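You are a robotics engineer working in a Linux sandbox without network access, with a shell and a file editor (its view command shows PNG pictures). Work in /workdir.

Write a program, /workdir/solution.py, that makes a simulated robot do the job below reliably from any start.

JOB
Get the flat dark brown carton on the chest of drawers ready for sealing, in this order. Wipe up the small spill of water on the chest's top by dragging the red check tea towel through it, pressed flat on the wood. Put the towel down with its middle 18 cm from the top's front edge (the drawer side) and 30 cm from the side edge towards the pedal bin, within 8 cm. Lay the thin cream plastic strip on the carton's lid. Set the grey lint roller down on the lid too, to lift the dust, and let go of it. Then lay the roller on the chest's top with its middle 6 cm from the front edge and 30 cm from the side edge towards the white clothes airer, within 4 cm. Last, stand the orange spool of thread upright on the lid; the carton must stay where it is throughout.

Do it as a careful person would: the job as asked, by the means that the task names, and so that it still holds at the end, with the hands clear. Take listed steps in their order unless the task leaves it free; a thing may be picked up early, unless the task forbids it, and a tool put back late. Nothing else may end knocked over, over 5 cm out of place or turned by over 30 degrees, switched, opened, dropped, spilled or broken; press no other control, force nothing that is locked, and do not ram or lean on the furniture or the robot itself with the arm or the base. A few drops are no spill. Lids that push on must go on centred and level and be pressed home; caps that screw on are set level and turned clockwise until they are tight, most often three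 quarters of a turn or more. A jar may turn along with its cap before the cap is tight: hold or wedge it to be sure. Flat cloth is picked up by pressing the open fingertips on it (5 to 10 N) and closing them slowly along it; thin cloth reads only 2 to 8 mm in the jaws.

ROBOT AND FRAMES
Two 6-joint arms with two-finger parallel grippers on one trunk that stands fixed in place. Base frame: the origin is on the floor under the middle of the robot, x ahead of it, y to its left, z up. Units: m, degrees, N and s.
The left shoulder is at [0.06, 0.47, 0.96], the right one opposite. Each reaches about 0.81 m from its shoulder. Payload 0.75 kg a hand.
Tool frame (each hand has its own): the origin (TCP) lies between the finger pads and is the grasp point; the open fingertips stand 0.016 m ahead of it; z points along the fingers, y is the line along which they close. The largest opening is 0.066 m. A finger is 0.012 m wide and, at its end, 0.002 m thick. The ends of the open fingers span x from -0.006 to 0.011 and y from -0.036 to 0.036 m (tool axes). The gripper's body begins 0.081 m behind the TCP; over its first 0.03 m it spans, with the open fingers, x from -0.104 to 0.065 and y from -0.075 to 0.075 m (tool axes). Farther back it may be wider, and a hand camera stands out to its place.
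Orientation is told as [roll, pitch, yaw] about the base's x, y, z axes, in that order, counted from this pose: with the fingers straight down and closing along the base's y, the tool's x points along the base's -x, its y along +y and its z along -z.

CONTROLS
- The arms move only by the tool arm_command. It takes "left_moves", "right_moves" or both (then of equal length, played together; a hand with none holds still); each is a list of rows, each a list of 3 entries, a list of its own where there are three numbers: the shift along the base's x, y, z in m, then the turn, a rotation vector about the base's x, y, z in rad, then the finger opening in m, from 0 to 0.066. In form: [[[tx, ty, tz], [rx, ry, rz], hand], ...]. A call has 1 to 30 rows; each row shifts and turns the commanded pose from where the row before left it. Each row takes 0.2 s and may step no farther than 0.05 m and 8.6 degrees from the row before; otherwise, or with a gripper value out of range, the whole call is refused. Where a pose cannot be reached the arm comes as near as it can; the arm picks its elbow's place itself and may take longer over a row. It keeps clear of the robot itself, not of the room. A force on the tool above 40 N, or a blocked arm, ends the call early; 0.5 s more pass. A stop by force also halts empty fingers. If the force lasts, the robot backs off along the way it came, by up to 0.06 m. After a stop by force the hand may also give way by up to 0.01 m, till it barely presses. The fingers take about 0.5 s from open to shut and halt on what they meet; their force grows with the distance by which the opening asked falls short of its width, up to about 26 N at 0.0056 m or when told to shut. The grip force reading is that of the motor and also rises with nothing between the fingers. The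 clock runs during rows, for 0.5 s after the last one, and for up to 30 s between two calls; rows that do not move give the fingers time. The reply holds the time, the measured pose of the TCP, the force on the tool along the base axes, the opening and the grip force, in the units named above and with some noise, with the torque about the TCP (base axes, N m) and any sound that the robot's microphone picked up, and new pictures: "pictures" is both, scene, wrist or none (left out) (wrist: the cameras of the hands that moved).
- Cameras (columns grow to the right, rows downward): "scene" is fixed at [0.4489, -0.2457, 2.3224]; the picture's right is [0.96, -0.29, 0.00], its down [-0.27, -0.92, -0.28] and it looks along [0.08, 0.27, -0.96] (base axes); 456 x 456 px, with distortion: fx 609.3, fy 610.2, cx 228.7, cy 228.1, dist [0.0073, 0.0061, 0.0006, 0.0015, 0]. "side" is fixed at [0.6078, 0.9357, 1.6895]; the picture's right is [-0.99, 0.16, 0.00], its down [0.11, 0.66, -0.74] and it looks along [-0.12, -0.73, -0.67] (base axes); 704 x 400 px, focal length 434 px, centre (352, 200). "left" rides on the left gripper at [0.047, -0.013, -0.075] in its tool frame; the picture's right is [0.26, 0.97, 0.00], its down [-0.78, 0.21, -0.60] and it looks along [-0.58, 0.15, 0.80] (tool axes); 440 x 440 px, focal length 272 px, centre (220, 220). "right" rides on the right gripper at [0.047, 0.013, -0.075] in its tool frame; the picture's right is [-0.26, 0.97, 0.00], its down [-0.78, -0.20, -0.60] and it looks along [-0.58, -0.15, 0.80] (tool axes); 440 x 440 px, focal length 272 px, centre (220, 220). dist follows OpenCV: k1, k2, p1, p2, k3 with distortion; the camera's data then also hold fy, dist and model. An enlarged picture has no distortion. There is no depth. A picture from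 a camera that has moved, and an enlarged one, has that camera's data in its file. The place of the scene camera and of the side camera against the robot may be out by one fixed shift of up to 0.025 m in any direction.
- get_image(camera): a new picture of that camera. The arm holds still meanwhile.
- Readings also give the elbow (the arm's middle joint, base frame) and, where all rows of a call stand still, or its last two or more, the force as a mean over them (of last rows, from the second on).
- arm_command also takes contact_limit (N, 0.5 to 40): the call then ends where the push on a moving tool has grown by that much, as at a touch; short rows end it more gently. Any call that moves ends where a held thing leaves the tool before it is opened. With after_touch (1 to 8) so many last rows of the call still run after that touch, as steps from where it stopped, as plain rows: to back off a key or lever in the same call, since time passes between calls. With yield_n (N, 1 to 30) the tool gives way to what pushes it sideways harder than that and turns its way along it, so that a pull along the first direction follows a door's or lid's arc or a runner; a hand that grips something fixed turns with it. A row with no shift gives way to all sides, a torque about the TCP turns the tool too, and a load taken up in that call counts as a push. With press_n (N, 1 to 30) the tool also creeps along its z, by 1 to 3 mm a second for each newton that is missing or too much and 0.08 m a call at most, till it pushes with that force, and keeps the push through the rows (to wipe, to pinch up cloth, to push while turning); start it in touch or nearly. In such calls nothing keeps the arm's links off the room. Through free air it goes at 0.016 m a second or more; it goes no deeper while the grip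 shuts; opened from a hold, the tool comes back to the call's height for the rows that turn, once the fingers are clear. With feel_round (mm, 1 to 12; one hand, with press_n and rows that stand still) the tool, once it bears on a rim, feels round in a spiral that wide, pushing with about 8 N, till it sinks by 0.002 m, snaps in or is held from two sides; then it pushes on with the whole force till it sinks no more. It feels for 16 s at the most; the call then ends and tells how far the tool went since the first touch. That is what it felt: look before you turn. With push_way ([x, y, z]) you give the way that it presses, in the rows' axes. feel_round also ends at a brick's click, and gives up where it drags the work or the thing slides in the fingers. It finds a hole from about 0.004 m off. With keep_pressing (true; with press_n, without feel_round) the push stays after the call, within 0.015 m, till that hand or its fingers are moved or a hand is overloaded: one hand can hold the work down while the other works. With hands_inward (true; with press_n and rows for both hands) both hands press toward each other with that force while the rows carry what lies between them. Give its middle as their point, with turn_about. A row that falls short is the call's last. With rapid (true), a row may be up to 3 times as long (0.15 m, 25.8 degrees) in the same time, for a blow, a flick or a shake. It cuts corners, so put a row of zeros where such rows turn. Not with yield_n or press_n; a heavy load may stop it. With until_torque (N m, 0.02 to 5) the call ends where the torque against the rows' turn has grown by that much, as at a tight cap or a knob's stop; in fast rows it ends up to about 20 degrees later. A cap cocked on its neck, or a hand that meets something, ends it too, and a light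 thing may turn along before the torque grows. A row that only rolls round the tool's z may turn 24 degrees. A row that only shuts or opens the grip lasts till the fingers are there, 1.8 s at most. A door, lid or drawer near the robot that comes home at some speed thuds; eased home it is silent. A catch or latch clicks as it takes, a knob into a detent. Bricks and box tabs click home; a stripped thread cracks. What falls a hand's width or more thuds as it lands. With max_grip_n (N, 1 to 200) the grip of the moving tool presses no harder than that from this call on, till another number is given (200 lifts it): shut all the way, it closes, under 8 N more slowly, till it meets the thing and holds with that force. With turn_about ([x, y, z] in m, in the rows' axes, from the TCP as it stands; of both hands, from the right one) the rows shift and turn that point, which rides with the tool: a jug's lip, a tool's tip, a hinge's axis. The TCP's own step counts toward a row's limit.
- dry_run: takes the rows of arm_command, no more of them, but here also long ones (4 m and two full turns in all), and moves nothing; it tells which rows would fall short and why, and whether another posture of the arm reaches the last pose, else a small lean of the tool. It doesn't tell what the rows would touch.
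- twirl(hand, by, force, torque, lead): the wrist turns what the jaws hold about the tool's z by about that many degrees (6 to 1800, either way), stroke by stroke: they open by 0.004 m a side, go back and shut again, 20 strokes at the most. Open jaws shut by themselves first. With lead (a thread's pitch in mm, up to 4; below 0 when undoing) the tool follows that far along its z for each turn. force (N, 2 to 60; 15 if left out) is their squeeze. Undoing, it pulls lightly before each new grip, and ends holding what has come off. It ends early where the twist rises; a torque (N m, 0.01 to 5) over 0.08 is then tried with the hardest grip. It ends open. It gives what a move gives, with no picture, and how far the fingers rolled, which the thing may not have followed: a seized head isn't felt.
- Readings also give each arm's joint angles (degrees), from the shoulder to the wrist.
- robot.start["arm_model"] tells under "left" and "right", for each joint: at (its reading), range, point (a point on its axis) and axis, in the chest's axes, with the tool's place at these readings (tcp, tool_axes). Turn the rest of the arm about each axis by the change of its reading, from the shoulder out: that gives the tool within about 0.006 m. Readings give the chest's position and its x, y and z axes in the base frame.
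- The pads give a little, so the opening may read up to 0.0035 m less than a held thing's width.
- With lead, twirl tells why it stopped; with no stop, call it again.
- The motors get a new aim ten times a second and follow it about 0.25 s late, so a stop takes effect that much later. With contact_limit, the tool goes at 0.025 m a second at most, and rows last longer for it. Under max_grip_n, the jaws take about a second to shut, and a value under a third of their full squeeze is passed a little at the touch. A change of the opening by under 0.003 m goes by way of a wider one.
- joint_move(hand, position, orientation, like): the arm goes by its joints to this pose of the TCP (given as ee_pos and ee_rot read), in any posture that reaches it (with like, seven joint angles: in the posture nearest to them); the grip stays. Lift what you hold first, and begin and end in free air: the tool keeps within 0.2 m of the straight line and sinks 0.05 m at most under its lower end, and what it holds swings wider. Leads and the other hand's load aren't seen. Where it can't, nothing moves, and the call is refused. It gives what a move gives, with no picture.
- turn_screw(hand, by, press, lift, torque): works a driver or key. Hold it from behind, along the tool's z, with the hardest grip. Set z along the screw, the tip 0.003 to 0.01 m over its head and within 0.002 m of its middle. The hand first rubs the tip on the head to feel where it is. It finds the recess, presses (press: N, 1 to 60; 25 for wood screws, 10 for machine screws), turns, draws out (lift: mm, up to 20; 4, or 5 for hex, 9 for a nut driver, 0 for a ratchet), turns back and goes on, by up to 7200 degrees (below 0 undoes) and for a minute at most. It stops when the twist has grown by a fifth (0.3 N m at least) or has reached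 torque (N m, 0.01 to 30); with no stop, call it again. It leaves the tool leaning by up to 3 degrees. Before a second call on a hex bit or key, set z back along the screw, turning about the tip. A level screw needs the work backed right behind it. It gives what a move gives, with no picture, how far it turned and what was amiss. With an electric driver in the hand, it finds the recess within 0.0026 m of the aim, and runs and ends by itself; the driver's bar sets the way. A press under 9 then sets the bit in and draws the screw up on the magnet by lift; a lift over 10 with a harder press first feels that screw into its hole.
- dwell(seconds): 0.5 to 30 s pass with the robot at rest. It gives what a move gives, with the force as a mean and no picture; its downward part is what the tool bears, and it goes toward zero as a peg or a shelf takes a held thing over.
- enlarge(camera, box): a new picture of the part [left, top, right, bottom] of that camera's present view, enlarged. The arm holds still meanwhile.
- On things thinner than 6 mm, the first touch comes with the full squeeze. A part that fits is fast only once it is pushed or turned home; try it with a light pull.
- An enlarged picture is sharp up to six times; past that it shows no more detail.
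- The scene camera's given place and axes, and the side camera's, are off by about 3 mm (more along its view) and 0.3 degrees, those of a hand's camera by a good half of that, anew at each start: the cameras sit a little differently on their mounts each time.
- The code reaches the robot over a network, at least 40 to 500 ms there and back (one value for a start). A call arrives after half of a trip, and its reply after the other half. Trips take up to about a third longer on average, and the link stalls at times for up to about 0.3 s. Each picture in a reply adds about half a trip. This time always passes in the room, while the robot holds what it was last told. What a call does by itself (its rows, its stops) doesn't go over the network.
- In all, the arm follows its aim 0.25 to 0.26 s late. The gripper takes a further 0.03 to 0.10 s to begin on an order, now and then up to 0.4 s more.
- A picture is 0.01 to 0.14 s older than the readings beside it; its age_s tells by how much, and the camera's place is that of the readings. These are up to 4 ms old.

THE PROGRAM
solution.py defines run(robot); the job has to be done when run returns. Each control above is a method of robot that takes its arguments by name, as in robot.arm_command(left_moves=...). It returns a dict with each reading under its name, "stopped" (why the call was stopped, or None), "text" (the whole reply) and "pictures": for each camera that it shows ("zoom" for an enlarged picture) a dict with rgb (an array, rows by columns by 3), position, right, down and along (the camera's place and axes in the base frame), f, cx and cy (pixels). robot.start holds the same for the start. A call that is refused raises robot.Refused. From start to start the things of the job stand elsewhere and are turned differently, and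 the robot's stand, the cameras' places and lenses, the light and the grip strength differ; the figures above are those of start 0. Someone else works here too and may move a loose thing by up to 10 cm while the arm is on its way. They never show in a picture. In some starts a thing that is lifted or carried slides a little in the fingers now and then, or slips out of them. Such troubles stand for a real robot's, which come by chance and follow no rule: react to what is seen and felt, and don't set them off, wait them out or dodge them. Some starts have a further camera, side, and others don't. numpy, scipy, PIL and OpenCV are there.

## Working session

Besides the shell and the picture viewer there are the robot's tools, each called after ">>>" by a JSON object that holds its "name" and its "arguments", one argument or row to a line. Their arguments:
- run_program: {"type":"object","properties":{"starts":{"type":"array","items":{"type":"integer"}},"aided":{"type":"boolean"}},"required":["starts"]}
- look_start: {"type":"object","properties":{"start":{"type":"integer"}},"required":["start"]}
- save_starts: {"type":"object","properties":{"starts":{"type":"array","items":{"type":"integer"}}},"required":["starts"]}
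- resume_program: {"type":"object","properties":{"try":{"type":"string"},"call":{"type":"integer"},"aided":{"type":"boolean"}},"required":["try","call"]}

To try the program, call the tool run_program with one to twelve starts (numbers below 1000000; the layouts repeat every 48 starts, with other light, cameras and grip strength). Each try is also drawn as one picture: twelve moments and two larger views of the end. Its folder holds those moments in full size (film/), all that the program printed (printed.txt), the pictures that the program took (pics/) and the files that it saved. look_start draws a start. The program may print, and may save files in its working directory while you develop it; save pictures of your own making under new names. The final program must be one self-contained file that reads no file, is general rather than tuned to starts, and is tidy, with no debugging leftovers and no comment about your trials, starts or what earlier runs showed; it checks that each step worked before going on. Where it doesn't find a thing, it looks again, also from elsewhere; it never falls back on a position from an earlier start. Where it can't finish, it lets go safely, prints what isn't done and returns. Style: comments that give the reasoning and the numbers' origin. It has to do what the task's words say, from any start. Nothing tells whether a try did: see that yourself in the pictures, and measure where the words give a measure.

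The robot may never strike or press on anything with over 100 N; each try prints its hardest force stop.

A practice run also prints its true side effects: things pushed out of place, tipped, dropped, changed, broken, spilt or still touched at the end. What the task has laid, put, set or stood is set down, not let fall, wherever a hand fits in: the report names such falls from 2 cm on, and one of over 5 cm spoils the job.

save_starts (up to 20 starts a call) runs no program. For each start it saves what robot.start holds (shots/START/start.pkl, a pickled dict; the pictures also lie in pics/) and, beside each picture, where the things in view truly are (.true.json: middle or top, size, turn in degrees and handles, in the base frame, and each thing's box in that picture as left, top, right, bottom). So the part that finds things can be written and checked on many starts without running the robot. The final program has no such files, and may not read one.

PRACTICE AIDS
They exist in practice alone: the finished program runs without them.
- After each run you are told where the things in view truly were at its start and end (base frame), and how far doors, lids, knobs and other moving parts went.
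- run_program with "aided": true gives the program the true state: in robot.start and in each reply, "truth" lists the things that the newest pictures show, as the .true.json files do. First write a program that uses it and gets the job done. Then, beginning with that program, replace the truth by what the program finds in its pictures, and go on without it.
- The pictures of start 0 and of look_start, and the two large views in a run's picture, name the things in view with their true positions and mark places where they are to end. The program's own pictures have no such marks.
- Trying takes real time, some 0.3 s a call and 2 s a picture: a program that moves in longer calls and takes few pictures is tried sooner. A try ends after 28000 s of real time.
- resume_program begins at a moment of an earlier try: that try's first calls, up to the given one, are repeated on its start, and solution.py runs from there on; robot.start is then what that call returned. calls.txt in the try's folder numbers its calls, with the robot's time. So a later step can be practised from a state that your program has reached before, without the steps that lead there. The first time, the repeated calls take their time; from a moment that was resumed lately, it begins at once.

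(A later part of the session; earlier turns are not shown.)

```bash
cd /workdir/dev; cat src/60_plan.py src/70_eyes.py
```

```text
# ------------------------------------------------------------------ planning
HOVER = 0.09             # the last look is taken from here: the open fingers are then still above the lid
CARRY = 0.04             # a carried thing clears the lid, and the strip on it, by more than the arm's sag
IMPOSSIBLE = 300         # costs from here on mean that something cannot be done


def box_distance(points, boxes):
    """From each set of points (the last axis but one) to the nearest of some boxes, each a pose and a size."""
    columns = np.ascontiguousarray(points.reshape(-1, 3).T, np.float32)
    least = np.inf
    for pose, size in boxes:
        out = np.abs(np.float32(pose.R.T) @ columns - np.float32(pose.p @ pose.R)[:, None]) - np.float32(size)[:, None] / 2
        least = np.minimum(least, np.sum(np.maximum(out, 0) ** 2, 0))
    return np.sqrt(least.reshape(points.shape[:-1]).min(-1))


def cramp(distance, roomy=0.02):
    """The cost of coming this near to something. The hands are placed to about 0.003 m."""
    return 8 * ramp(distance, roomy, 0.003) ** 2 + 1000 * (distance < 0.003)


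def boxes_of(kind, pose):
    """A box round each part of a thing."""
    ends = [(part.corners.min(0), part.corners.max(0)) for part in kind.parts]
    return [(pose.shifted(pose.R @ (low + high) / 2), high - low) for low, high in ends]


def skin(kind):
    """Points along the long edges of a thing's boxes."""
    ends = [(part.corners.min(0), part.corners.max(0)) for part in kind.parts]
    return np.vstack([grid(np.linspace(low[0], high[0], 7), (low[1], high[1]), (low[2], high[2])) for low, high in ends])


@dataclass
class Spots:
    """Poses that a thing could be put in, and the cost of each."""
    poses: Pose
    cost: np.ndarray
    on_lid: bool

    def plus(self, cost):
        possible = self.cost + cost < IMPOSSIBLE
        return Spots(self.poses[possible], (self.cost + cost)[possible], self.on_lid)

    def off(self, point):
        return np.linalg.norm((self.poses.p - point)[:, :2], axis=1)


class Room:
    """What is known of the chest and the things on it."""

    def __init__(self, chest):
        self.chest = chest
        self.sheet = Sheet(chest, (0, -CHEST[1] / 2), (CHEST[0], CHEST[1] / 2), 0.002)
        self.top = chest.shifted(chest.R[:, 0] * CHEST[0] / 2)
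        self.carton = self.towel = None
        self.things = {}
        self.sides = []          # of the arms that are calibrated

    def at(self, place, height=TOP):
        """A point given by its distance from the front edge and to the left of the middle."""
        return self.chest.world(np.r_[place, height - TOP])

    def on_lid(self, pose):
        return pose.p[..., 2] > LID

    def margin(self, kind, poses, lid):
        """How far inside the lid's edges, or the top's, the thing's feet are."""
        frame, size = (self.carton, CARTON[:2]) if lid else (self.top, CHEST)
        feet = frame.local(poses.world(np.outer(kind.feet, (1, 0, 0))))
        return (size / 2 - np.abs(feet[..., :2])).min((-1, -2))

    def obstacles(self, but, lid):
        """Boxes for all that stands up from the top (or from the lid), apart from one thing."""
        wall = self.top.shifted(self.top.R[:, 0] * (CHEST[0] / 2 + 0.5)), (1, 3, 3)
        airer = self.top.shifted(-self.top.R[:, 1] * (CHEST[1] / 2 + 0.65)), (CHEST[0], 1, 3)   # it stands over 0.15 m off
        things = [b for kind, pose in self.things.items() if kind is not but for b in boxes_of(kind, pose)]
        return [wall, airer] + things + ([] if lid else [(self.carton, CARTON)])

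    def distance(self, points, but, lid):
        return box_distance(points, self.obstacles(but, lid))

    def hand_cost(self, hands, gap, but, lid):
        """For the room that the hand has at these poses. The fingers may come down to the surface, the rest may not."""
        below = [(self.carton, CARTON), (self.top.shifted(-UP / 2), np.r_[CHEST, 1])]
        room = box_distance(hands.world(BODY), below + self.obstacles(but, True))
        return np.maximum(cramp(room - 0.004), cramp(self.distance(hands.world(fingers(gap)), but, lid)))

    def spots(self, kind, frame, along, across, turn, lid):
        """The poses in which the thing has support and room, on a grid of places and yaws."""
        x, y, yaw = grid(along, across, np.arange(0, 360, turn)).T
        x, y, _ = frame.world(np.c_[x, y, 0 * x]).T
        poses = kind.resting(0, x, y, LID if lid else TOP, yaw + frame.yaw)
        margin = self.margin(kind, poses, lid)
        return Spots(poses, 6 * ramp(margin, kind.roomy, 0.018) ** 2 + 1000 * (margin < 0.02), lid).plus(
            cramp(self.distance(poses.world(skin(kind)), kind, lid), 0.025))

    def lid_spots(self, kind):
        spots = self.spots(kind, self.carton, steps(0.15, 0.015), steps(0.075, 0.015), 15, True)
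        return spots.plus(6 * spots.off(self.carton.p))

    def goal_spots(self):
        """For the roller: near the goal, with its head on bare wood. Half of the tolerance is left for errors."""
        spots = self.spots(ROLLER, self.chest, *(g + steps(0.02, 0.005) for g in ROLLER_GOAL), 10, False)
        off = spots.off(self.at(ROLLER_GOAL))
        bare = ndimage.distance_transform_edt(~self.towel) * self.sheet.cell
        bare = self.sheet.sample(bare, spots.poses.world(np.outer(np.linspace(0.005, 0.105, 5), (1, 0, 0)))).min(1)
        return spots.plus(3 * (off / 0.02) ** 2 + 1000 * (off > 0.021) + 25 * ramp(bare, 0.025, 0) ** 2)

    def relay_spots(self, kind):
        """Places on the top where a thing can wait for a new grasp. The roller's goal is not among them."""
        spots = self.spots(kind, self.chest, np.arange(0.03, 0.2, 0.02), steps(0.3, 0.02), 15, False)
        return spots.plus(1000 * (spots.off(self.at(ROLLER_GOAL)) < ROLLER_WITHIN + 0.012))


@dataclass
class Plan:
    side: str
    grip: Pose        # of the hand in the thing's axes
    gap: float        # of the open jaws
    height: float     # at which the thing's underside is carried
    target: Pose
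    cost: float


def lifted(side, hands, things, kind, height):
    """The hands raised until the undersides of the things that they hold are at that height.

    An arm that is far out also draws in, so that lifting does not stretch it further.
    """
    rise = height - things.world(skin(kind))[..., 2].min(-1)
    wrist = hands.p - HAND * hands.R[..., 2] - SHOULDER[side]
    out, reach = np.linalg.norm(wrist[..., :2], axis=-1), np.maximum(np.linalg.norm(wrist, axis=-1), 0.55)
    pull = np.maximum(out - np.sqrt(np.maximum(reach ** 2 - (wrist[..., 2] + rise) ** 2, 0)), 0)
    return hands.shifted(rise[..., None] * UP - pull[..., None] * unit(wrist * (1, 1, 0)))


def carrying_height(*on_lid):
    """No higher than the ends of the way call for, so that a thing that slips does not fall far."""
    return (LID if any(on_lid) else TOP) + CARRY


def grips(kind, thing, coarse=False):
    """The ways to close across a thing that rests like this: the hand in the thing's axes, its opening, a cost."""
    upright = thing.R[2, 0] > 0.7
    yaws = np.arange(0, 360, 15) if upright else thing.yaw + np.array([0, 180])
    leans = kind.lean * steps(1, 1 if coarse or not kind.lean else 1 / 3)
    gaps = np.minimum(kind.width + np.array([0.04, 0.028, 0.02, 0.014]), OPEN)
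    tilts = np.arange(-50, 71, 10 if coarse or upright else 5)
    holds = np.unique([min(kind.holds), max(kind.holds)]) if coarse else kind.holds
    yaw, tilt, lean, hold, gap = grid(yaws, tilts, np.unique(leans), holds, np.unique(gaps)).T
    hands = Pose(thing.world(np.outer(hold, (1, 0, 0))), tool_axes(yaw, tilt, lean))
    # On a low thing the fingertips reach the surface before the thing is level with the grasp point.
    floor = thing.world(skin(kind))[:, 2].min()
    hands = raised(hands, hands.p[:, 2] + floor + 0.001 - hands.world(fingers(gap))[..., 2].min(-1))
    own = box_distance(hands.world(BODY), boxes_of(kind, thing))
    cost = ((tilt / 35) ** 2 + 2 * (lean / max(kind.lean, 1)) ** 2 + ((hold - kind.holds[0]) / 0.04) ** 2
            + 2.5 * ((gaps[0] - gap) / 0.026) ** 2 + cramp(own - 0.004))
    return thing.inverse() @ hands[cost < IMPOSSIBLE], gap[cost < IMPOSSIBLE], cost[cost < IMPOSSIBLE]


def holding_cost(room, kind, side, things, grip, gap, height):
    """For coming down to things with a grip, or setting them down: the worst posture and the least room."""
    hands = things @ grip
    stations = (hands.shifted(0.02 * UP), 1), (lifted(side, hands, things, kind, height), 0.8), (raised(hands, TRAVEL), 0.4)
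    cost = np.max([Posture(side, station).cost() * weight for station, weight in stations], 0)
    able = cost < IMPOSSIBLE
    if able.any():
        hands, gap, lid = hands[able], np.broadcast_to(gap, able.shape)[able], np.all(room.on_lid(things))
        ways = 0 * UP, 0.025 * UP, 0.03 * away(hands), 0.06 * away(hands)
        cost[able] += np.max([room.hand_cost(hands.shifted(way), gap, kind, lid) for way in ways], 0)
    return cost


def carrying_cost(room, kind, side, grip, ends, height):
    """For the postures and the room on the way up from one end, across and down to the other."""
    low = [(end @ grip).shifted(0.025 * UP) for end in ends]
    high = [lifted(side, end @ grip, end, kind, height) for end in ends]
    legs = [glide(side, a, b, count) for a, b, count in ((high[0], low[0], 5), (*high, 24), (high[1], low[1], 5))]
    near = min(room.distance(np.hstack([(way @ grip.inverse()).world(skin(kind)), way.world(BODY)]), kind, False).min()
               for way, _ in legs)
    return 0.6 * legs[1][1] + cramp(near) / 2


def with_sequel(room, kind, spots, later, otherwise):
    """The spots, each with the added cost of the best move from there to one of the later spots.

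    Where there is no such move, `otherwise` is added.
    """
    grip, gap, cost = grips(kind, kind.resting(0, 0, 0, TOP, 0), coarse=True)
    height = carrying_height(spots.on_lid, later.on_lid)
    onward = np.full(len(spots.cost), float(otherwise))
    for side in room.sides if len(later.cost) else ():
        ends = holding_cost(room, kind, side, later.poses[:, None], grip, gap, height) + later.cost[:, None]
        end = ends.min(0) + cost
        best = np.argsort(end)[:min(60, np.sum(end < IMPOSSIBLE))]
        if len(best) and len(onward):
            starts = holding_cost(room, kind, side, spots.poses[:, None], grip[best], gap[best], height)
            onward = np.minimum(onward, np.min(starts + end[best], 1))
    return spots.plus(onward)


def plan_move(room, kind, spots):
    """The cheapest way for one hand to take the thing to one of the spots; None if there is none."""
    thing, targets = room.things[kind], spots.poses
    height = carrying_height(room.on_lid(thing), spots.on_lid)
    all_grips, all_gaps, grip_cost = grips(kind, thing)
    plans = []
    for side in room.sides if len(spots.cost) else ():
        pick = grip_cost + holding_cost(room, kind, side, thing, all_grips, all_gaps, height)
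        able = np.argsort(pick)[:min(1000, np.sum(pick < IMPOSSIBLE))]
        if not len(able):
            continue
        grip, gap, pick = all_grips[able], all_gaps[able], pick[able]
        # All pairs of grip and spot are first ranked by the reach alone, which is quick.
        reach = np.linalg.norm(targets.world(grip.p - HAND * grip.R[..., 2]) + 0.02 * UP - SHOULDER[side], axis=-1)
        too_flat = targets.R[:, 2] @ grip.R[..., 2].T > -0.3
        rough = spots.cost[:, None] + pick + 8 * ramp(reach, 0.5, 0.596) ** 3 + 1000 * ((reach > 0.596) | too_flat)
        t, g = np.unravel_index(np.argsort(rough, axis=None)[:min(6000, np.sum(rough < IMPOSSIBLE))], rough.shape)
        cost = spots.cost[t] + pick[g] + holding_cost(room, kind, side, targets[t], grip[g], gap[g], height)
        for k in np.argsort(cost)[:min(40, np.sum(cost < IMPOSSIBLE))]:
            way = carrying_cost(room, kind, side, grip[g[k]], (thing, targets[t[k]]), height)
            plans.append(Plan(side, grip[g[k]], gap[g[k]], height, targets[t[k]], cost[k] + way))
    return min((plan for plan in plans if plan.cost < IMPOSSIBLE), key=lambda plan: plan.cost, default=None)


def plan_drag(room, places, turns):
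    """A cost, a hand and its poses for pressing on the towel at these places while turning by these angles."""
    ways = []
    yaws, tilts = np.arange(0, 360, 10), np.arange(0, 60, 5)
    for side in room.sides:
        costs, stations = [], []
        for place, turn in zip(places, turns):
            yaw, tilt = grid(yaws + turn, tilts).T
            hands = Pose(np.tile(room.at(place), (len(yaw), 1)), tool_axes(yaw, tilt))
            hands = hands.shifted((TOP - hands.world(fingers(0.0))[..., 2].min(-1))[:, None] * UP)
            cost = (np.maximum(Posture(side, hands).cost(), 0.4 * Posture(side, raised(hands, TRAVEL)).cost()) + (tilt / 35) ** 2
                    + room.hand_cost(hands, 0.0 if stations else OPEN, None, False)).reshape(len(yaws), -1)
            costs.append(cost.min(1))
            stations.append(hands[np.arange(len(yaws)) * len(tilts) + cost.argmin(1)])
        cost = np.max(costs, 0) + np.mean(costs, 0)
        ways.append((cost.min(), side, [station[cost.argmin()] for station in stations]))
    return min(ways, key=lambda way: way[0])


def plan_look(side, point, turn=0, liked=0):
    """A pose above everything from which the hand's camera sees the point, as near and steeply as the arm allows.

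    The camera looks 37 degrees further ahead than the fingers point, and sees as far to either side.
    `turn` and the `liked` tilt vary the posture.
    """
    x, y, z, tilt = grid(np.arange(0.2, 0.6, 0.02), steps(0.8, 0.02), (TRAVEL, TRAVEL + 0.04), liked + np.arange(0, 35, 5)).T
    sight = point - np.c_[x, y, z + 0.075]
    slant = np.degrees(np.arctan2(np.linalg.norm(sight[:, :2], axis=1), -sight[:, 2]))
    out = heading(np.c_[x, y] - SHOULDER[side][:2])
    hands = Pose(np.c_[x, y, z], tool_axes(heading(sight) + turn, tilt))
    aside = (heading(sight) - out + 180) % 360 - 180
    cost = (Posture(side, hands).cost() + ((slant - 22 - tilt) / 12) ** 2 + (slant / 25) ** 2 + ((tilt - liked) / 25) ** 2
            + (aside / 90) ** 2 + 1000 * (x > point[0]))
    return hands[np.argmin(cost)]


# ------------------------------------------------------------------ looking
# Each arm's errors are its six joints' zeros and the shift of the frame, which both arms share.
ERRORS = {"left": np.r_[0:6, 12:15], "right": np.r_[6:15]}


class Eyes:
    """Keeps the room up to date from the cameras."""

    def __init__(self, robot, arms):
        self.robot, self.arms = robot, arms
        self.room = self.move = self.scene = self.white = None
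        # The normal equations for the arms' errors; they begin as the prior, 1 for each.
        self.normal, self.total = np.eye(15), np.zeros(15)

    def overview(self):
        return View(self.robot.get_image(camera="scene")["pictures"]["scene"], self.move)

    def zoom(self, point, half):
        """An enlarged scene picture that reaches `half` m to all sides of a point."""
        size = self.scene.shape[0]
        reach = min(half * self.scene.focal / self.scene.camera.local(point)[2], size / 2)
        x, y = np.clip(self.scene.pixels(point), reach, size - reach)
        frame = [int(v) for v in (x - reach, y - reach, x + reach, y + reach)]
        return View(self.robot.enlarge(camera="scene", box=frame)["pictures"]["zoom"], self.move)

    def survey(self):
        """Takes both hands out of the way and finds the towel, the carton and the three things."""
        for arm in self.arms.values():
            arm.park()
        for _ in range(3):
            picture = self.robot.get_image(camera="scene")["pictures"]["scene"]
            if self.room is None:
                found = find_chest(picture)
                if found is None:
                    continue
                self.room, self.move = Room(found[0]), found[1]
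            self.scene = View(picture, self.move)
            towel = find_towel(self.scene, self.room.sheet)
            if towel is not None:
                self.room.towel, self.white = towel
                if self.find_carton():
                    break
        else:
            raise GiveUp("the chest with the towel and the carton is not to be seen")
        for kind in (ROLLER, SPOOL, STRIP):
            self.find(kind)
        dbg('survey', self)  #DBG

    def find_carton(self):
        room = self.room
        pose, score = (None, 0) if room.carton is None else refine(self.scene, BOX, room.carton, 0.006, 1)
        if score < 0.5:
            pose, score = search(self.scene, BOX, self.white, room.sheet.points(TOP)[::4, ::4].reshape(-1, 3))
        if score > 0.25:
            room.carton = pose
        return score > 0.25

    def places(self):
        """Points 0.004 m apart on the lid and on the rest of the top."""
        places = self.room.sheet.points(TOP)[::2, ::2].reshape(-1, 3)
        on_lid = np.all(np.abs(self.room.carton.local(places)[:, :2]) < CARTON[:2] / 2, 1)
        return places + np.outer(on_lid, UP * CARTON[2])

    def hiding(self, view, kind, on_lid):
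        """The pixels in which a thing cannot show: those of the other things and, if it is lower, of the lid."""
        pieces = [pose.world(part.corners) for other, pose in self.room.things.items()
                  if other is not kind for part in other.parts]
        if not on_lid:
            pieces.append(self.room.carton.world(BOX.parts[0].corners))
        return np.any([covers(view, piece) for piece in pieces] + [np.zeros(view.shape, bool)], 0)

    def seek(self, view, kind, white, places, hidden=False):
        """The likeliest pose of the thing at these places, and its score."""
        on_lid = places[:, 2] > LID - 0.01
        return max((search(view, kind, white, places[on_lid == lid], hidden | self.hiding(view, kind, lid))
                    for lid in (False, True)), key=lambda fit: fit[1])

    def find(self, kind):
        """Looks for the thing where it should be, then everywhere. Each likely pose is put to the test of a close-up."""
        room, last = self.room, self.room.things.pop(kind, None)
        places = self.places()

        def near(pose):
            return np.linalg.norm((places - pose.p)[:, :2], axis=1) < 0.025

        # The towel's own stripes pass for a pale thing, so on the towel is the last place to look.
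        cloth = (room.sheet.sample(grow(room.towel, 1), places) > 0.5) & (places[:, 2] < LID - 0.01)
        untried = np.ones(len(places), bool)
        for among in ([] if last is None else [near(last)]) + [~cloth, ~cloth, ~cloth, cloth]:
            guess, score = self.seek(self.scene, kind, self.white, places[among & untried])
            if score < 0.1:
                continue
            view = self.zoom(guess.p, 0.07 if kind is SPOOL else 0.15)
            pose, score = self.seek(view, kind, self.white, places[near(guess)])
            if score > 0.15:
                pose, sharp = refine(view, kind, pose, 0.003, 1, self.hiding(view, kind, room.on_lid(pose)), edge_score)
                dbg('find', self, kind, pose, score, sharp)  #DBG
                if sharp > kind.sharp:
                    room.things[kind] = pose
                    return
            untried &= ~near(guess)

    def find_by_hand(self, arm, kind):
        """Searches a new picture of the hand's camera for the thing. Tells whether it is there."""
        view = arm.look()
        hidden = finger_mask(view, arm)
        pose, score = self.seek(view, kind, arm.white, self.places(), hidden)
        if score > 0.1:
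            pose, sharp = refine(view, kind, pose, 0.003, 1, hidden | self.hiding(view, kind, self.room.on_lid(pose)), edge_score, True)
            dbg('find', self, kind, pose, score, sharp)  #DBG
            if sharp > kind.sharp:
                self.room.things[kind] = pose
        return kind in self.room.things

    def blocked(self, view):
        """The pixels in which the carton and the things hide the top."""
        return self.hiding(view, None, False) | covers(view, self.room.carton.world(box(*CARTON)))

    def towel_middle(self):
        return self.room.sheet.flat[self.room.towel].mean(0)

    def wet(self, view, hidden=False):
        """The dullness of the bare wood that a camera sees."""
        sheet = self.room.sheet
        # The towel's pale hem is found to about 0.01 m.
        covered = grow(self.room.towel, 0.01 / sheet.cell) | (view.sample(~(hidden | self.blocked(view)), sheet.points(TOP)) < 0.99)
        return dullness(view, sheet, ~grow(np.pad(covered[1:-1, 1:-1], 1, constant_values=True), 0.008 / sheet.cell))

    def calibrate(self, arm):
        """Lets the hand look at the towel from three postures. False if the towel is no longer as mapped."""
        room = self.room
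        middle = room.at(self.towel_middle())
        pattern = Pattern(self.zoom(middle, 0.3), room.sheet, room.towel)
        for turn, tilt in ((-15, 0), (0, 30), (15, 10)):
            arm.travel(plan_look(arm.side, middle, turn, tilt))
            view, hand = arm.look(), arm.pose
            if not pattern.unmoved(self.overview()):
                return False
            twist, weight, match = pattern.sight(arm, view, finger_mask(view, arm) | self.blocked(view))
            dbg('sight', arm, twist, match)  #DBG
            # A good fit correlates by 0.7 to 0.99. Sag and play, which no constant error of a
            # joint explains, add some 0.3 degrees and 0.0015 m to its uncertainty.
            if match > 0.6:
                play = np.diag(np.r_[[np.radians(0.3)] * 3, [0.0015] * 3] ** 2)
                weight = np.linalg.inv(np.linalg.inv(weight + np.eye(6)) + play)
                J = np.zeros((6, 15))
                J[:, ERRORS[arm.side]] = Posture(arm.side, arm.reading).errors(arm.reading.p)
                self.normal += J.T @ weight @ J
                self.total += J.T @ weight @ twist
                for each in self.arms.values():
                    each.errors = np.linalg.solve(self.normal, self.total)[ERRORS[each.side]]
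                view.camera = arm.pose @ hand.inverse() @ view.camera
                arm.white = pattern.white(view)
        dbg('calibrated', arm)  #DBG
        return True
```

```bash
cd /workdir/dev; cat src/80_job.py; cat tail_dev.py lg.sh build.py
```

```text
# ------------------------------------------------------------------ the job
TRIES = 7        # for each step, relays and second looks included
WET = 0.015      # water is duller than this even under glare; the wood's own grain is not


@dataclass
class Load:
    """A thing in a hand."""
    arm: Arm
    kind: Kind
    held: Pose        # of the thing in the tool's axes
    home: Pose        # where it was taken from
    plan: Plan

    @property
    def gripped(self):
        return abs(self.arm.gap - self.kind.width) < 0.008


class Job:
    def __init__(self, robot):
        self.arms = {side: Arm(robot, side) for side in SHOULDER}
        self.eyes = Eyes(robot, self.arms)
        self.load = self.spill = self.doubted = None

    @property
    def room(self):
        return self.eyes.room

    def ready(self, side):
        """The arm, with the other one out of its way."""
        for other in self.arms.values():
            if other.side != side:
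                other.park()
        return self.arms[side]

    def look_at(self, place):
        """Takes the nearer hand to where its camera sees a place on the top."""
        point = self.room.at(place)
        arm = self.ready(min(self.room.sides, key=lambda side: np.linalg.norm(point - SHOULDER[side])))
        arm.travel(plan_look(arm.side, point))
        return arm

    def prepare(self):
        """Calibrates both arms while the towel is still flat. An arm that is too far off to manage that is not used."""
        eyes = self.eyes
        eyes.survey()
        middle = self.room.at(eyes.towel_middle())
        for side in sorted(SHOULDER, key=lambda side: np.linalg.norm(middle - SHOULDER[side])):
            for _ in range(3):
                if not eyes.calibrate(self.ready(side)):
                    eyes.survey()
                elif self.arms[side].white is not None:
                    self.room.sides.append(side)
                    break
        if not self.room.sides:
            raise GiveUp("neither hand's camera can make out the towel")

    # ---- the towel
    def drag(self, side, stations):
        """Pinches the towel at the first station and drags it through the others, pressed on the wood."""
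        dbg('drag', self, side, stations)  #DBG
        arm, start = self.ready(side), stations[0]
        pattern = Pattern(self.eyes.scene, self.room.sheet, self.room.towel)
        arm.travel(start.shifted(0.04 * away(start)), opening=0.06)
        if not pattern.unmoved(self.eyes.overview()):
            raise Hitch("the towel has been moved")
        down = dict(push_way=[0, 0, -1])
        for force in (7, 9):
            arm.settle(start.shifted(0.02 * UP), 0.006, tries=2, speed=0.08, opening=0.06)
            arm.follow(start.shifted(0.001 * UP), speed=0.04)
            arm.follow(pause=5, press_n=force, **down)
            arm.follow(pause=12, opening=0.0, press_n=force, **down)
            # A fold reads 0.002 m, empty jaws 0.0003. Unpinched, the cloth still follows the pressing tips.
            dbg('pinch', arm)  #DBG
            if arm.gap > 0.001 or force == 9:
                break
            arm.settle(start.shifted(0.025 * UP), 0.012, tries=2, speed=0.08)
        for station in stations[1:]:
            for _ in range(2):
                if not arm.follow(station.shifted((arm.pose.p[2] - station.p[2]) * UP), speed=0.05, press_n=5, **down):
                    break
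            dbg('station', self, arm)  #DBG
        arm.follow(arm.pose.shifted(0.012 * UP))
        arm.follow(pause=4, opening=0.045)
        arm.settle(arm.pose.shifted(0.03 * UP), 0.015, tries=2, speed=0.08)

    def drag_by_best(self, spots, cost, course):
        """Drags the towel by the cheapest of the spots from which a hand can follow course(spot)."""
        plans = []
        for _ in range(8):
            spot = spots[np.argmin(cost)]
            strain, side, stations = plan_drag(self.room, *course(spot))
            plans.append((strain + cost.min(), side, stations))
            cost = cost + IMPOSSIBLE * (np.linalg.norm(spots - spot, axis=1) < 0.02)
        strain, side, stations = min(plans, key=lambda plan: plan[0])
        if strain > IMPOSSIBLE:
            raise GiveUp("no hand can drag the towel there")
        self.drag(side, stations)

    def inside_hems(self, by):
        sheet = self.room.sheet
        return sheet.flat[ndimage.distance_transform_edt(self.room.towel) * sheet.cell > by]

    def find_spill(self):
        """The cells of the spill and how dull it is; the hand cameras look if the scene camera shows none."""
        eyes = self.eyes
        wet = eyes.wet(eyes.scene)
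        for left in (0, 0.2, -0.2):
            if wet.max() <= WET:
                arm = self.look_at((0.1, left))
                view = arm.look()
                wet = eyes.wet(view, finger_mask(view, arm))
        if wet.max() <= WET:
            raise GiveUp("the spill is not to be seen")
        labels = ndimage.label(wet > wet.max() / 2)[0]
        return labels == labels.flat[np.argmax(wet)], wet.max()

    def wipe(self):
        room = self.room
        self.spill = self.spill or self.find_spill()
        spill, middle = room.sheet.flat[self.spill[0]].mean(0), self.eyes.towel_middle()
        dbg('spill', spill, self.spill[1], self.spill[0].sum())  #DBG

        def course(corner):
            # The strokes cover the spill's length; then the corner goes back, to bare the spill and the roller's goal.
            places = np.array([corner] + [spill + (0, left) for left in (0.005, 0.025, -0.025, 0.01)] + [spill + (0.085, 0)])
            # A sheet dragged at r from its middle turns by r x d / (r^2 + g^2), g being 0.155 m for this towel.
            r, d = corner - middle, places - corner
            return places, np.degrees((r[0] * d[:, 1] - r[1] * d[:, 0]) / (r @ r + 0.155 ** 2))

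        # Led by a corner, the towel swings round and spares the things along the front edge. The
        # corner is the one near the spill and far from the roller, pressed 0.04 m inside its hems.
        spots = self.inside_hems(0.04)
        cost = 150 * np.linalg.norm(spots - spill, axis=1) - 200 * np.linalg.norm(spots - middle, axis=1)
        if ROLLER in room.things:
            cost -= 30 * np.linalg.norm(spots - room.chest.local(room.things[ROLLER].p)[:2], axis=1)
        self.drag_by_best(spots, cost - cost.min(), course)
        return True

    def still_wet(self):
        """The share of the spill that is left, beyond a few drops."""
        patch, dull = self.spill
        left = self.eyes.wet(self.eyes.scene)[patch]
        dbg('left', left.max(), np.mean(left > dull / 2), np.mean(self.room.towel[patch]))  #DBG
        return np.mean(left > max(dull / 2, WET)) - 0.05

    def towel_miss(self):
        """The middle of the towel's outline is found to about 0.01 m."""
        return np.linalg.norm(self.eyes.towel_middle() - TOWEL_GOAL) - (TOWEL_WITHIN - 0.012)

    def put_towel(self):
        """Pulls the towel nearer to its place, if the wiping did not leave it there."""
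        if self.towel_miss() > 0:
            middle = self.eyes.towel_middle()
            # It is aimed 0.025 m behind the goal, to keep it off the things along the front edge.
            way = TOWEL_GOAL + (0.025, 0) - middle
            # Pulled on the line through its middle it does not turn. The cloth ahead of the pinch
            # rucks up rather than pushes, so well inside the hem it leaves the roller alone.
            spots = self.inside_hems(0.05)
            cost = 100 * np.linalg.norm(spots - middle - 0.04 * unit(way), axis=1)
            self.drag_by_best(spots, cost, lambda spot: ([spot, spot + way], [0, 0]))
        return True

    # ---- the other things
    def locate(self, kind):
        """The thing's pose. If the scene camera missed it, it looks again, and then the hands go and look."""
        things = self.room.things
        if kind not in things:
            self.eyes.survey()
        for place in ((0.06, -0.3), (0.06, -0.1), (0.25, -0.26), (0.06, 0.2), (0.2, -0.05)):
            if kind in things or self.eyes.find_by_hand(self.look_at(place), kind):
                return things[kind]
        raise GiveUp(f"the {kind.name} is not to be seen")

    def approach(self, arm, kind, plan):
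        """Takes the open hand down round the thing, looking again at each stage. Returns the thing's pose."""
        thing = self.room.things[kind]
        # If the hand's camera doubted this very pose and the scene camera has found it again, it stands.
        sure = self.doubted is not None and np.linalg.norm(self.doubted.p - thing.p) < 0.006
        enough = kind.sharp
        for distance in (HOVER, 0.045, 0.018):
            hand = thing @ plan.grip
            stage = hand.shifted(distance * away(hand))
            if distance == HOVER:
                arm.travel(stage, opening=OPEN)
            else:
                arm.settle(stage, 0.004, tries=3, speed=0.06)
            view = arm.look()
            seen, score = refine(view, kind, thing, 0.009 if distance == HOVER else 0.003, 3, finger_mask(view, arm), edge_score, True)
            dbg('hover', self, arm, kind, thing, seen, score, distance)  #DBG
            if score > kind.sharp:
                thing = seen
            elif score < enough and not sure:
                self.doubted = self.room.things[kind]
                raise Hitch(f"the {kind.name} is not where it was")
            if distance == HOVER:
                # Closer by, less of the outline is in view, so only a marked drop means that the thing has gone.
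                enough = 0.6 * score
                hand = thing @ plan.grip
                arm.follow(hand.shifted(0.075 * away(hand)), opening=plan.gap, pause=2)
        arm.settle(thing @ plan.grip, 0.003, tries=3, speed=0.06)
        dbg('at', self, arm, kind, thing @ plan.grip)  #DBG
        return thing

    def pick(self, arm, kind, plan):
        """Takes the thing and lifts it."""
        thing = self.approach(arm, kind, plan)
        arm.follow(pause=5, opening=max(kind.width - 0.008, 0))
        arm.follow(pause=1, opening=0.0)
        self.load = Load(arm, kind, arm.pose.inverse() @ thing, thing, plan)
        dbg('closed', self, arm, kind)  #DBG
        self.check_grip()
        hand = thing @ plan.grip
        arm.follow(hand.shifted(0.035 * UP), speed=0.06)
        self.check_grip()
        arm.settle(lifted(arm.side, hand, thing, kind, plan.height), 0.012, tries=3, speed=0.12)

    def check_grip(self):
        if not self.load.gripped:
            dbg('lost', self.load.arm)  #DBG
            raise Hitch(f"the {self.load.kind.name} is not in the hand")

    def set_down(self, target):
        """Carries the load over the target and lowers it there in stages, so that the joints' friction is mended on the way."""
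        load = self.load
        arm, hand = load.arm, target @ load.held.inverse()
        self.check_grip()
        arm.reach(lifted(arm.side, hand, target, load.kind, load.plan.height))
        dbg('over', self, arm, load)  #DBG
        for height, within, tries in ((0.025, 0.004, 2), (0.009, 0.003, 2), (0, 0.003, 1)):
            self.check_grip()
            arm.settle(hand.shifted(height * UP), within, tries, speed=0.07)
        dbg('down', self, arm, load.kind, hand)  #DBG
        self.check_grip()
        self.room.things[load.kind] = target
        self.release()

    def release(self):
        """Opens slowly, takes the load off the fingertips and draws the hand away."""
        arm, gap = self.load.arm, self.load.plan.gap
        arm.opening = max(arm.gap - 0.006, 0)
        arm.follow(pause=5, opening=max(gap, arm.gap))
        self.load = None
        start = arm.pose
        arm.follow(start.shifted(0.012 * UP), speed=0.04)
        arm.follow(start.shifted(0.012 * UP + 0.06 * away(start)), speed=0.08)

    def let_go(self):
        """After a trouble: a thing that is still held goes back to where it came from, and the jaws open."""
        if self.load is not None and self.load.gripped:
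            self.set_down(self.load.home)
        elif self.load is not None:
            self.release()

    def move(self, kind, spots):
        """Takes the thing to one of spots(), or else to a place on the top from which a new grasp can.

        Tells whether it went the whole way.
        """
        room = self.room
        self.locate(kind)
        final = spots()
        plan, direct = plan_move(room, kind, final), True
        if plan is None or plan.cost > final.cost.min() + 22:
            relay = plan_move(room, kind, with_sequel(room, kind, room.relay_spots(kind), final, IMPOSSIBLE))
            # The second grasp has its own risk, which is taken as a cost of 6.
            if relay is not None and (plan is None or relay.cost + 6 < plan.cost):
                plan, direct = relay, False
        if plan is None:
            raise GiveUp(f"no hand can take the {kind.name} from where it is to its place")
        dbg('plan', self, kind, plan, direct)  #DBG
        self.pick(self.ready(plan.side), kind, plan)
        self.set_down(plan.target)
        return direct

    def roller_spots(self):
        """On the lid, preferably where one grasp can take the roller on to its goal."""
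        return with_sequel(self.room, ROLLER, self.room.lid_spots(ROLLER), self.room.goal_spots(), 40)

    def strip_spots(self):
        """The strip leaves the roller the part of the lid that the roller will need."""
        spots, later = self.room.lid_spots(STRIP), self.roller_spots()
        plan = plan_move(self.room, ROLLER, later) if ROLLER in self.room.things else None
        roller = plan.target if plan else later.poses[np.argmin(later.cost)]
        near = box_distance(spots.poses.world(skin(STRIP)), boxes_of(ROLLER, roller))
        return spots.plus(np.minimum(2 * cramp(near, 0.035), 30))

    def lid_miss(self, kind):
        """How far the thing is from resting as it should, 0.005 m inside the lid's edges."""
        pose = self.locate(kind)
        upright = pose.R[2, 0] > 0.7
        return 0.005 - self.room.margin(kind, pose, True) if self.room.on_lid(pose) and upright == (kind is SPOOL) else 1

    def roller_miss(self):
        """The roller's middle is found to a few millimetres; 0.01 m of the tolerance is left for that."""
        pose = self.locate(ROLLER)
        return np.linalg.norm((pose.p - self.room.at(ROLLER_GOAL))[:2]) - (ROLLER_WITHIN - 0.01) + self.room.on_lid(pose)

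    def steps(self):
        return [Step("wipe up the spill", self.wipe, self.still_wet, False),
                Step("put the towel in its place", self.put_towel, self.towel_miss, True),
                Step("lay the strip on the lid", lambda: self.move(STRIP, self.strip_spots), lambda: self.lid_miss(STRIP), True),
                Step("set the roller on the lid", lambda: self.move(ROLLER, self.roller_spots), lambda: self.lid_miss(ROLLER), False),
                Step("lay the roller in its place", lambda: self.move(ROLLER, lambda: self.room.goal_spots()), self.roller_miss, True),
                Step("stand the spool on the lid", lambda: self.move(SPOOL, lambda: self.room.lid_spots(SPOOL)),
                     lambda: self.lid_miss(SPOOL), True)]

    def work(self, step):
        """Makes one attempt at a step, takes the hands away and looks whether it worked."""
        step.tries += 1
        if step.tries > TRIES:
            raise GiveUp(f"{TRIES} attempts to {step.name} did not work")
        try:
            went = step.attempt()
        except Hitch as hitch:
            print(f"Looking again: {hitch}.")
            dbg('HITCH', hitch)  #DBG
            self.let_go()
            went = False
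        if not (went and all(arm.parked for arm in self.arms.values())):
            self.eyes.survey()
        step.done = went and step.miss() <= 0
        dbg('done' if step.done else 'again', step.name)  #DBG


@dataclass
class Step:
    name: str
    attempt: Callable     # tells whether it went all the way
    miss: Callable        # how far the result is from being right; 0 or less if it is
    lasts: bool           # whether the result must still hold at the end
    done: bool = False
    tries: int = 0


def run(robot):
    job = Job(robot)
    todo = job.steps()
    todo = dbg('steps', todo) or todo  #DBG
    try:
        job.prepare()
        carton = job.room.carton
        while not all(step.done for step in todo):
            job.work(next(step for step in todo if not step.done))
            # Before the last step and after it, what was done earlier is checked again.
            for step in todo[:-1] if all(step.done for step in todo[:-1]) else ():
                step.done = not step.lasts or step.miss() < 0.01
        for arm in job.arms.values():
            arm.park()
    except (GiveUp, robot.Refused) as trouble:
        print(f"Stopped: {trouble}. Not done: {'; '.join(step.name for step in todo if not step.done)}.")
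        with suppress(GiveUp, robot.Refused):
            job.let_go()
            for arm in job.arms.values():
                arm.park()
    else:
        moved = np.linalg.norm(job.room.carton.p - carton.p)
        print("All done." if moved < 0.015 else f"All steps are done, but the carton has moved by {moved:.3f} m.")
# ---- development only
import pickle, time, traceback
class Rec:
    log=[]; T={}; n=0; t0=time.time(); clock=0
    def __init__(s,r): s.r=r; s.start=r.start; s.Refused=r.Refused; s.note('start',{},r.start)
    def note(s,name,kw,r):
        for t in r.get('truth',[]): Rec.T[t['name']]=t
        Rec.clock=r.get('clock',Rec.clock)
        if r.get('pictures'): Rec.log.append((name,Rec.n,dict(Rec.T),r)); Rec.last=r['pictures']
    def __getattr__(s,name):
        def f(**kw):
            r=getattr(s.r,name)(**kw); Rec.n+=1; s.note(name,kw,r); return r
        return f
NAMES={'strip':'plastic strip','roller':'lint roller','spool':'thread spool','carton':'brown carton'}
ST={}
def say(*a):
    with open('log.txt','a') as f: print(f'{Rec.n:3d} {Rec.clock:5.1f}',*a,file=f)
def mm(v): return '['+' '.join(f'{x*1000:.0f}' for x in v)+']'
def tshift():
    c=Rec.T.get('chest of drawers top'); return ST['room'].chest.p-(np.array(c['top'])-[0.223,0,0]) if c else None
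def terr(kind,pose):
    t=Rec.T.get(NAMES[kind.name])
    if t is None or pose is None or 'room' not in ST or tshift() is None: return ''
    a=(pose.yaw-t['yaw']+90)%180-90
    return f"err{mm(pose.p-tshift()-t['centre'])}"+(f' {a:.0f}deg' if kind is not SPOOL else '')+f" tilt{t['tilt']}"
def tuv(name):
    t=Rec.T.get(name); c=Rec.T.get('chest of drawers top')
    return '' if not t or not c else mm(np.array(t['centre'])-np.array(c['top'])+[0.223,0,0])+f"y{t.get('yaw','')} t{t.get('tilt','')}"
def inhand(arm):
    k=ST.get('kind')
    if k is None or tshift() is None or NAMES[k.name] not in Rec.T: return ''
    t=Rec.T[NAMES[k.name]]; d=arm.pose.local(np.array(t['centre'])+tshift())
    c=Rec.T.get('brown carton'); cm=np.linalg.norm(np.array(c['centre'])-ST.setdefault('c0',np.array(c['centre']))) if c else 0
    return (f"IN{mm(d)}t{t['tilt']}y{t['yaw']:.0f}" if np.linalg.norm(d)<0.15 else '')+(f' CARTON{cm*1000:.0f}' if cm>0.0015 else '')
def dbg(tag,*a):
    if tag=='move':
        arm,goal,n,opt=a; r=arm.reply; h=arm.side
        e='' if goal is None else f"e{mm(arm.pose.p-goal.p)} {Rotation.from_matrix(arm.pose.R@goal.R.T).magnitude()*57.3:.1f}d"
        say('    mv',h[0],n,mm(ST['room'].chest.local(arm.pose.p)) if 'room' in ST else '',e,'F',np.round(r[h+'_wrist_force']).astype(int).tolist(),'g',r[h+'_finger_gap'],f'r{Posture(h,arm.reading).reach:.3f}',opt.get('press_n',''),opt.get('contact_limit',''),inhand(arm),('STOP '+r['stopped']) if r['stopped'] else '')
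    elif tag=='find':
        e,k,p,s,sh=a; ST['room']=e.room; say('  find',k.name,f'{s:.2f}/{sh:.2f}',terr(k,p))
    elif tag=='survey':
        e=a[0]; ST['room']=e.room; say('survey towel',mm(e.towel_middle()),'true',tuv('red check tea towel'),'carton',terr(BOX,e.room.carton),tuv('brown carton'),*[f'| {k} {tuv(NAMES[k])}' for k in('strip','roller','spool')],f'real{time.time()-Rec.t0:.0f}')
        Rec.log.append(('survey',Rec.n,dict(Rec.T),dict(chest=(e.room.chest.p,e.room.chest.R),move=e.move.p,white=e.white)))
    elif tag=='sight': arm,x,m=a; say('  sight',arm.side,np.degrees(x[:3]).round(1),mm(x[3:]),f'{m:.2f}'); Rec.log.append(('sight',Rec.n,dict(Rec.T),dict(side=arm.side,errors=arm.errors,reply=arm.reply,shift=tshift())))
    elif tag=='calibrated': say('  cal',(a[0].errors*[1,.6,.6,3,2,2.5,15,15,4]).round(1).tolist(),'shift',mm(tshift()) if tshift() is not None else '')
    elif tag=='plan':
        j,k,p,d=a; ST['kind']=k; r=j.room; h=r.things[k]@p.grip; g=p.target@p.grip
        say('plan',k.name,p.side,'' if d else 'RELAY',f"c{p.cost:.0f} g{p.gap*1000:.0f} x{p.grip.p[0]*1000:.0f} t{np.degrees(np.arccos(-h.R[2,2])):.0f} l{abs(np.degrees(np.arcsin(h.R[2,1]))):.0f} r{Posture(p.side,h).reach:.2f}/{Posture(p.side,g).reach:.2f} >{mm(r.chest.local(p.target.p))} y{p.target.yaw:.0f}")
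    elif tag=='hover':
        j,arm,k,old,new,s,d=a; say('  hover',k.name,f'{d*1000:.0f}',f'{s:.2f}','moved',mm(new.p-old.p),terr(k,new))
        Rec.log.append(('hover',Rec.n,dict(Rec.T),dict(kind=k.name,side=arm.side,errors=arm.errors,reply=dict(arm.reply,pictures=Rec.last),old=(old.p,old.R),shift=tshift(),dist=d)))
    elif tag in('at','down'): j,arm,k,h=a; say(' ',tag,'off(tool)',mm(h.local(arm.pose.p)),tuv(NAMES[k.name]))
    elif tag=='closed': j,arm,k=a; say('  closed',arm.gap,tuv(NAMES[k.name]))
    elif tag=='steps': return a[0][SKIP:UPTO]
    elif tag=='station':
        j,arm=a
        if TRACE: j.eyes.overview(); say('  station',tuv('red check tea towel'),'roller',tuv('lint roller'),'strip',tuv('plastic strip'))
    elif tag=='over':
        j,arm,l=a; arm.look(); say('  over',inhand(arm),'held',mm(l.held.p))
        Rec.log.append(('over',Rec.n,dict(Rec.T),dict(kind=l.kind.name,side=arm.side,errors=arm.errors,reply=dict(arm.reply,pictures=Rec.last),held=(l.held.p,l.held.R),shift=tshift())))
    elif tag=='pinch': say('  pinch',a[0].gap)
    elif tag=='lost': say('  LOST',a[0].reply['stopped'])
    elif tag=='drag': j,side,st=a; say('drag',side,*[f"{mm(j.room.chest.local(s.p)[:2])}y{heading(s.R[:,1])-90:.0f}t{np.degrees(np.arccos(-s.R[2,2])):.0f}r{Posture(side,s).reach:.2f}" for s in st])
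    else: say(tag,*a)
TRACE=UPTO<=2
_run=run
def run(robot):
    try: _run(Rec(robot))
    except Exception: say(traceback.format_exc()); print(traceback.format_exc()[-600:])
    finally: pickle.dump(Rec.log,open('log.pkl','wb')); say(f'end real{time.time()-Rec.t0:.0f} cpu{time.process_time():.0f}')
#!/bin/bash
# brief log of a run
grep -v -e "   mv " -e "  sight" -e " done " /workdir/runs/$1/log.txt | sed -e 's/survey towel.*| strip/sv strip/' -e 's/ real[0-9]*$//' | awk '{k=$0; sub(/^ *[0-9]+ +[0-9.]+/,"",k)} $3=="find"{ if (seen[$4 $5]++) next } {print}' | cut -c1-${2:-170}
"""Concatenates src/ into a program. build.py dev|final [out]"""
import sys,glob,re
def text(dev):
    t=''.join(open(f).read() for f in sorted(glob.glob('/workdir/dev/src/*.py')))
    if not dev: t=''.join(l for l in t.splitlines(True) if '#DBG' not in l)
    return t
def module():
    import types; m=types.ModuleType('S'); sys.modules['S']=m; m.dbg=lambda *a,**k:None; exec(compile(text(True),'S','exec'),m.__dict__); open('/workdir/dev/S','w').write(text(True)); return m
if __name__=='__main__':
    dev=sys.argv[1]!='final'; t=text(dev); a=sys.argv[2:]+[None]*3
    if dev: t+=f'\nSKIP,UPTO={a[0] or 0},{a[1] or 6}\n'+open('/workdir/dev/tail_dev.py').read()+(open('/workdir/dev/'+a[2]).read() if a[2] else '')
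    open('/workdir/solution.py','w').write(t)
```

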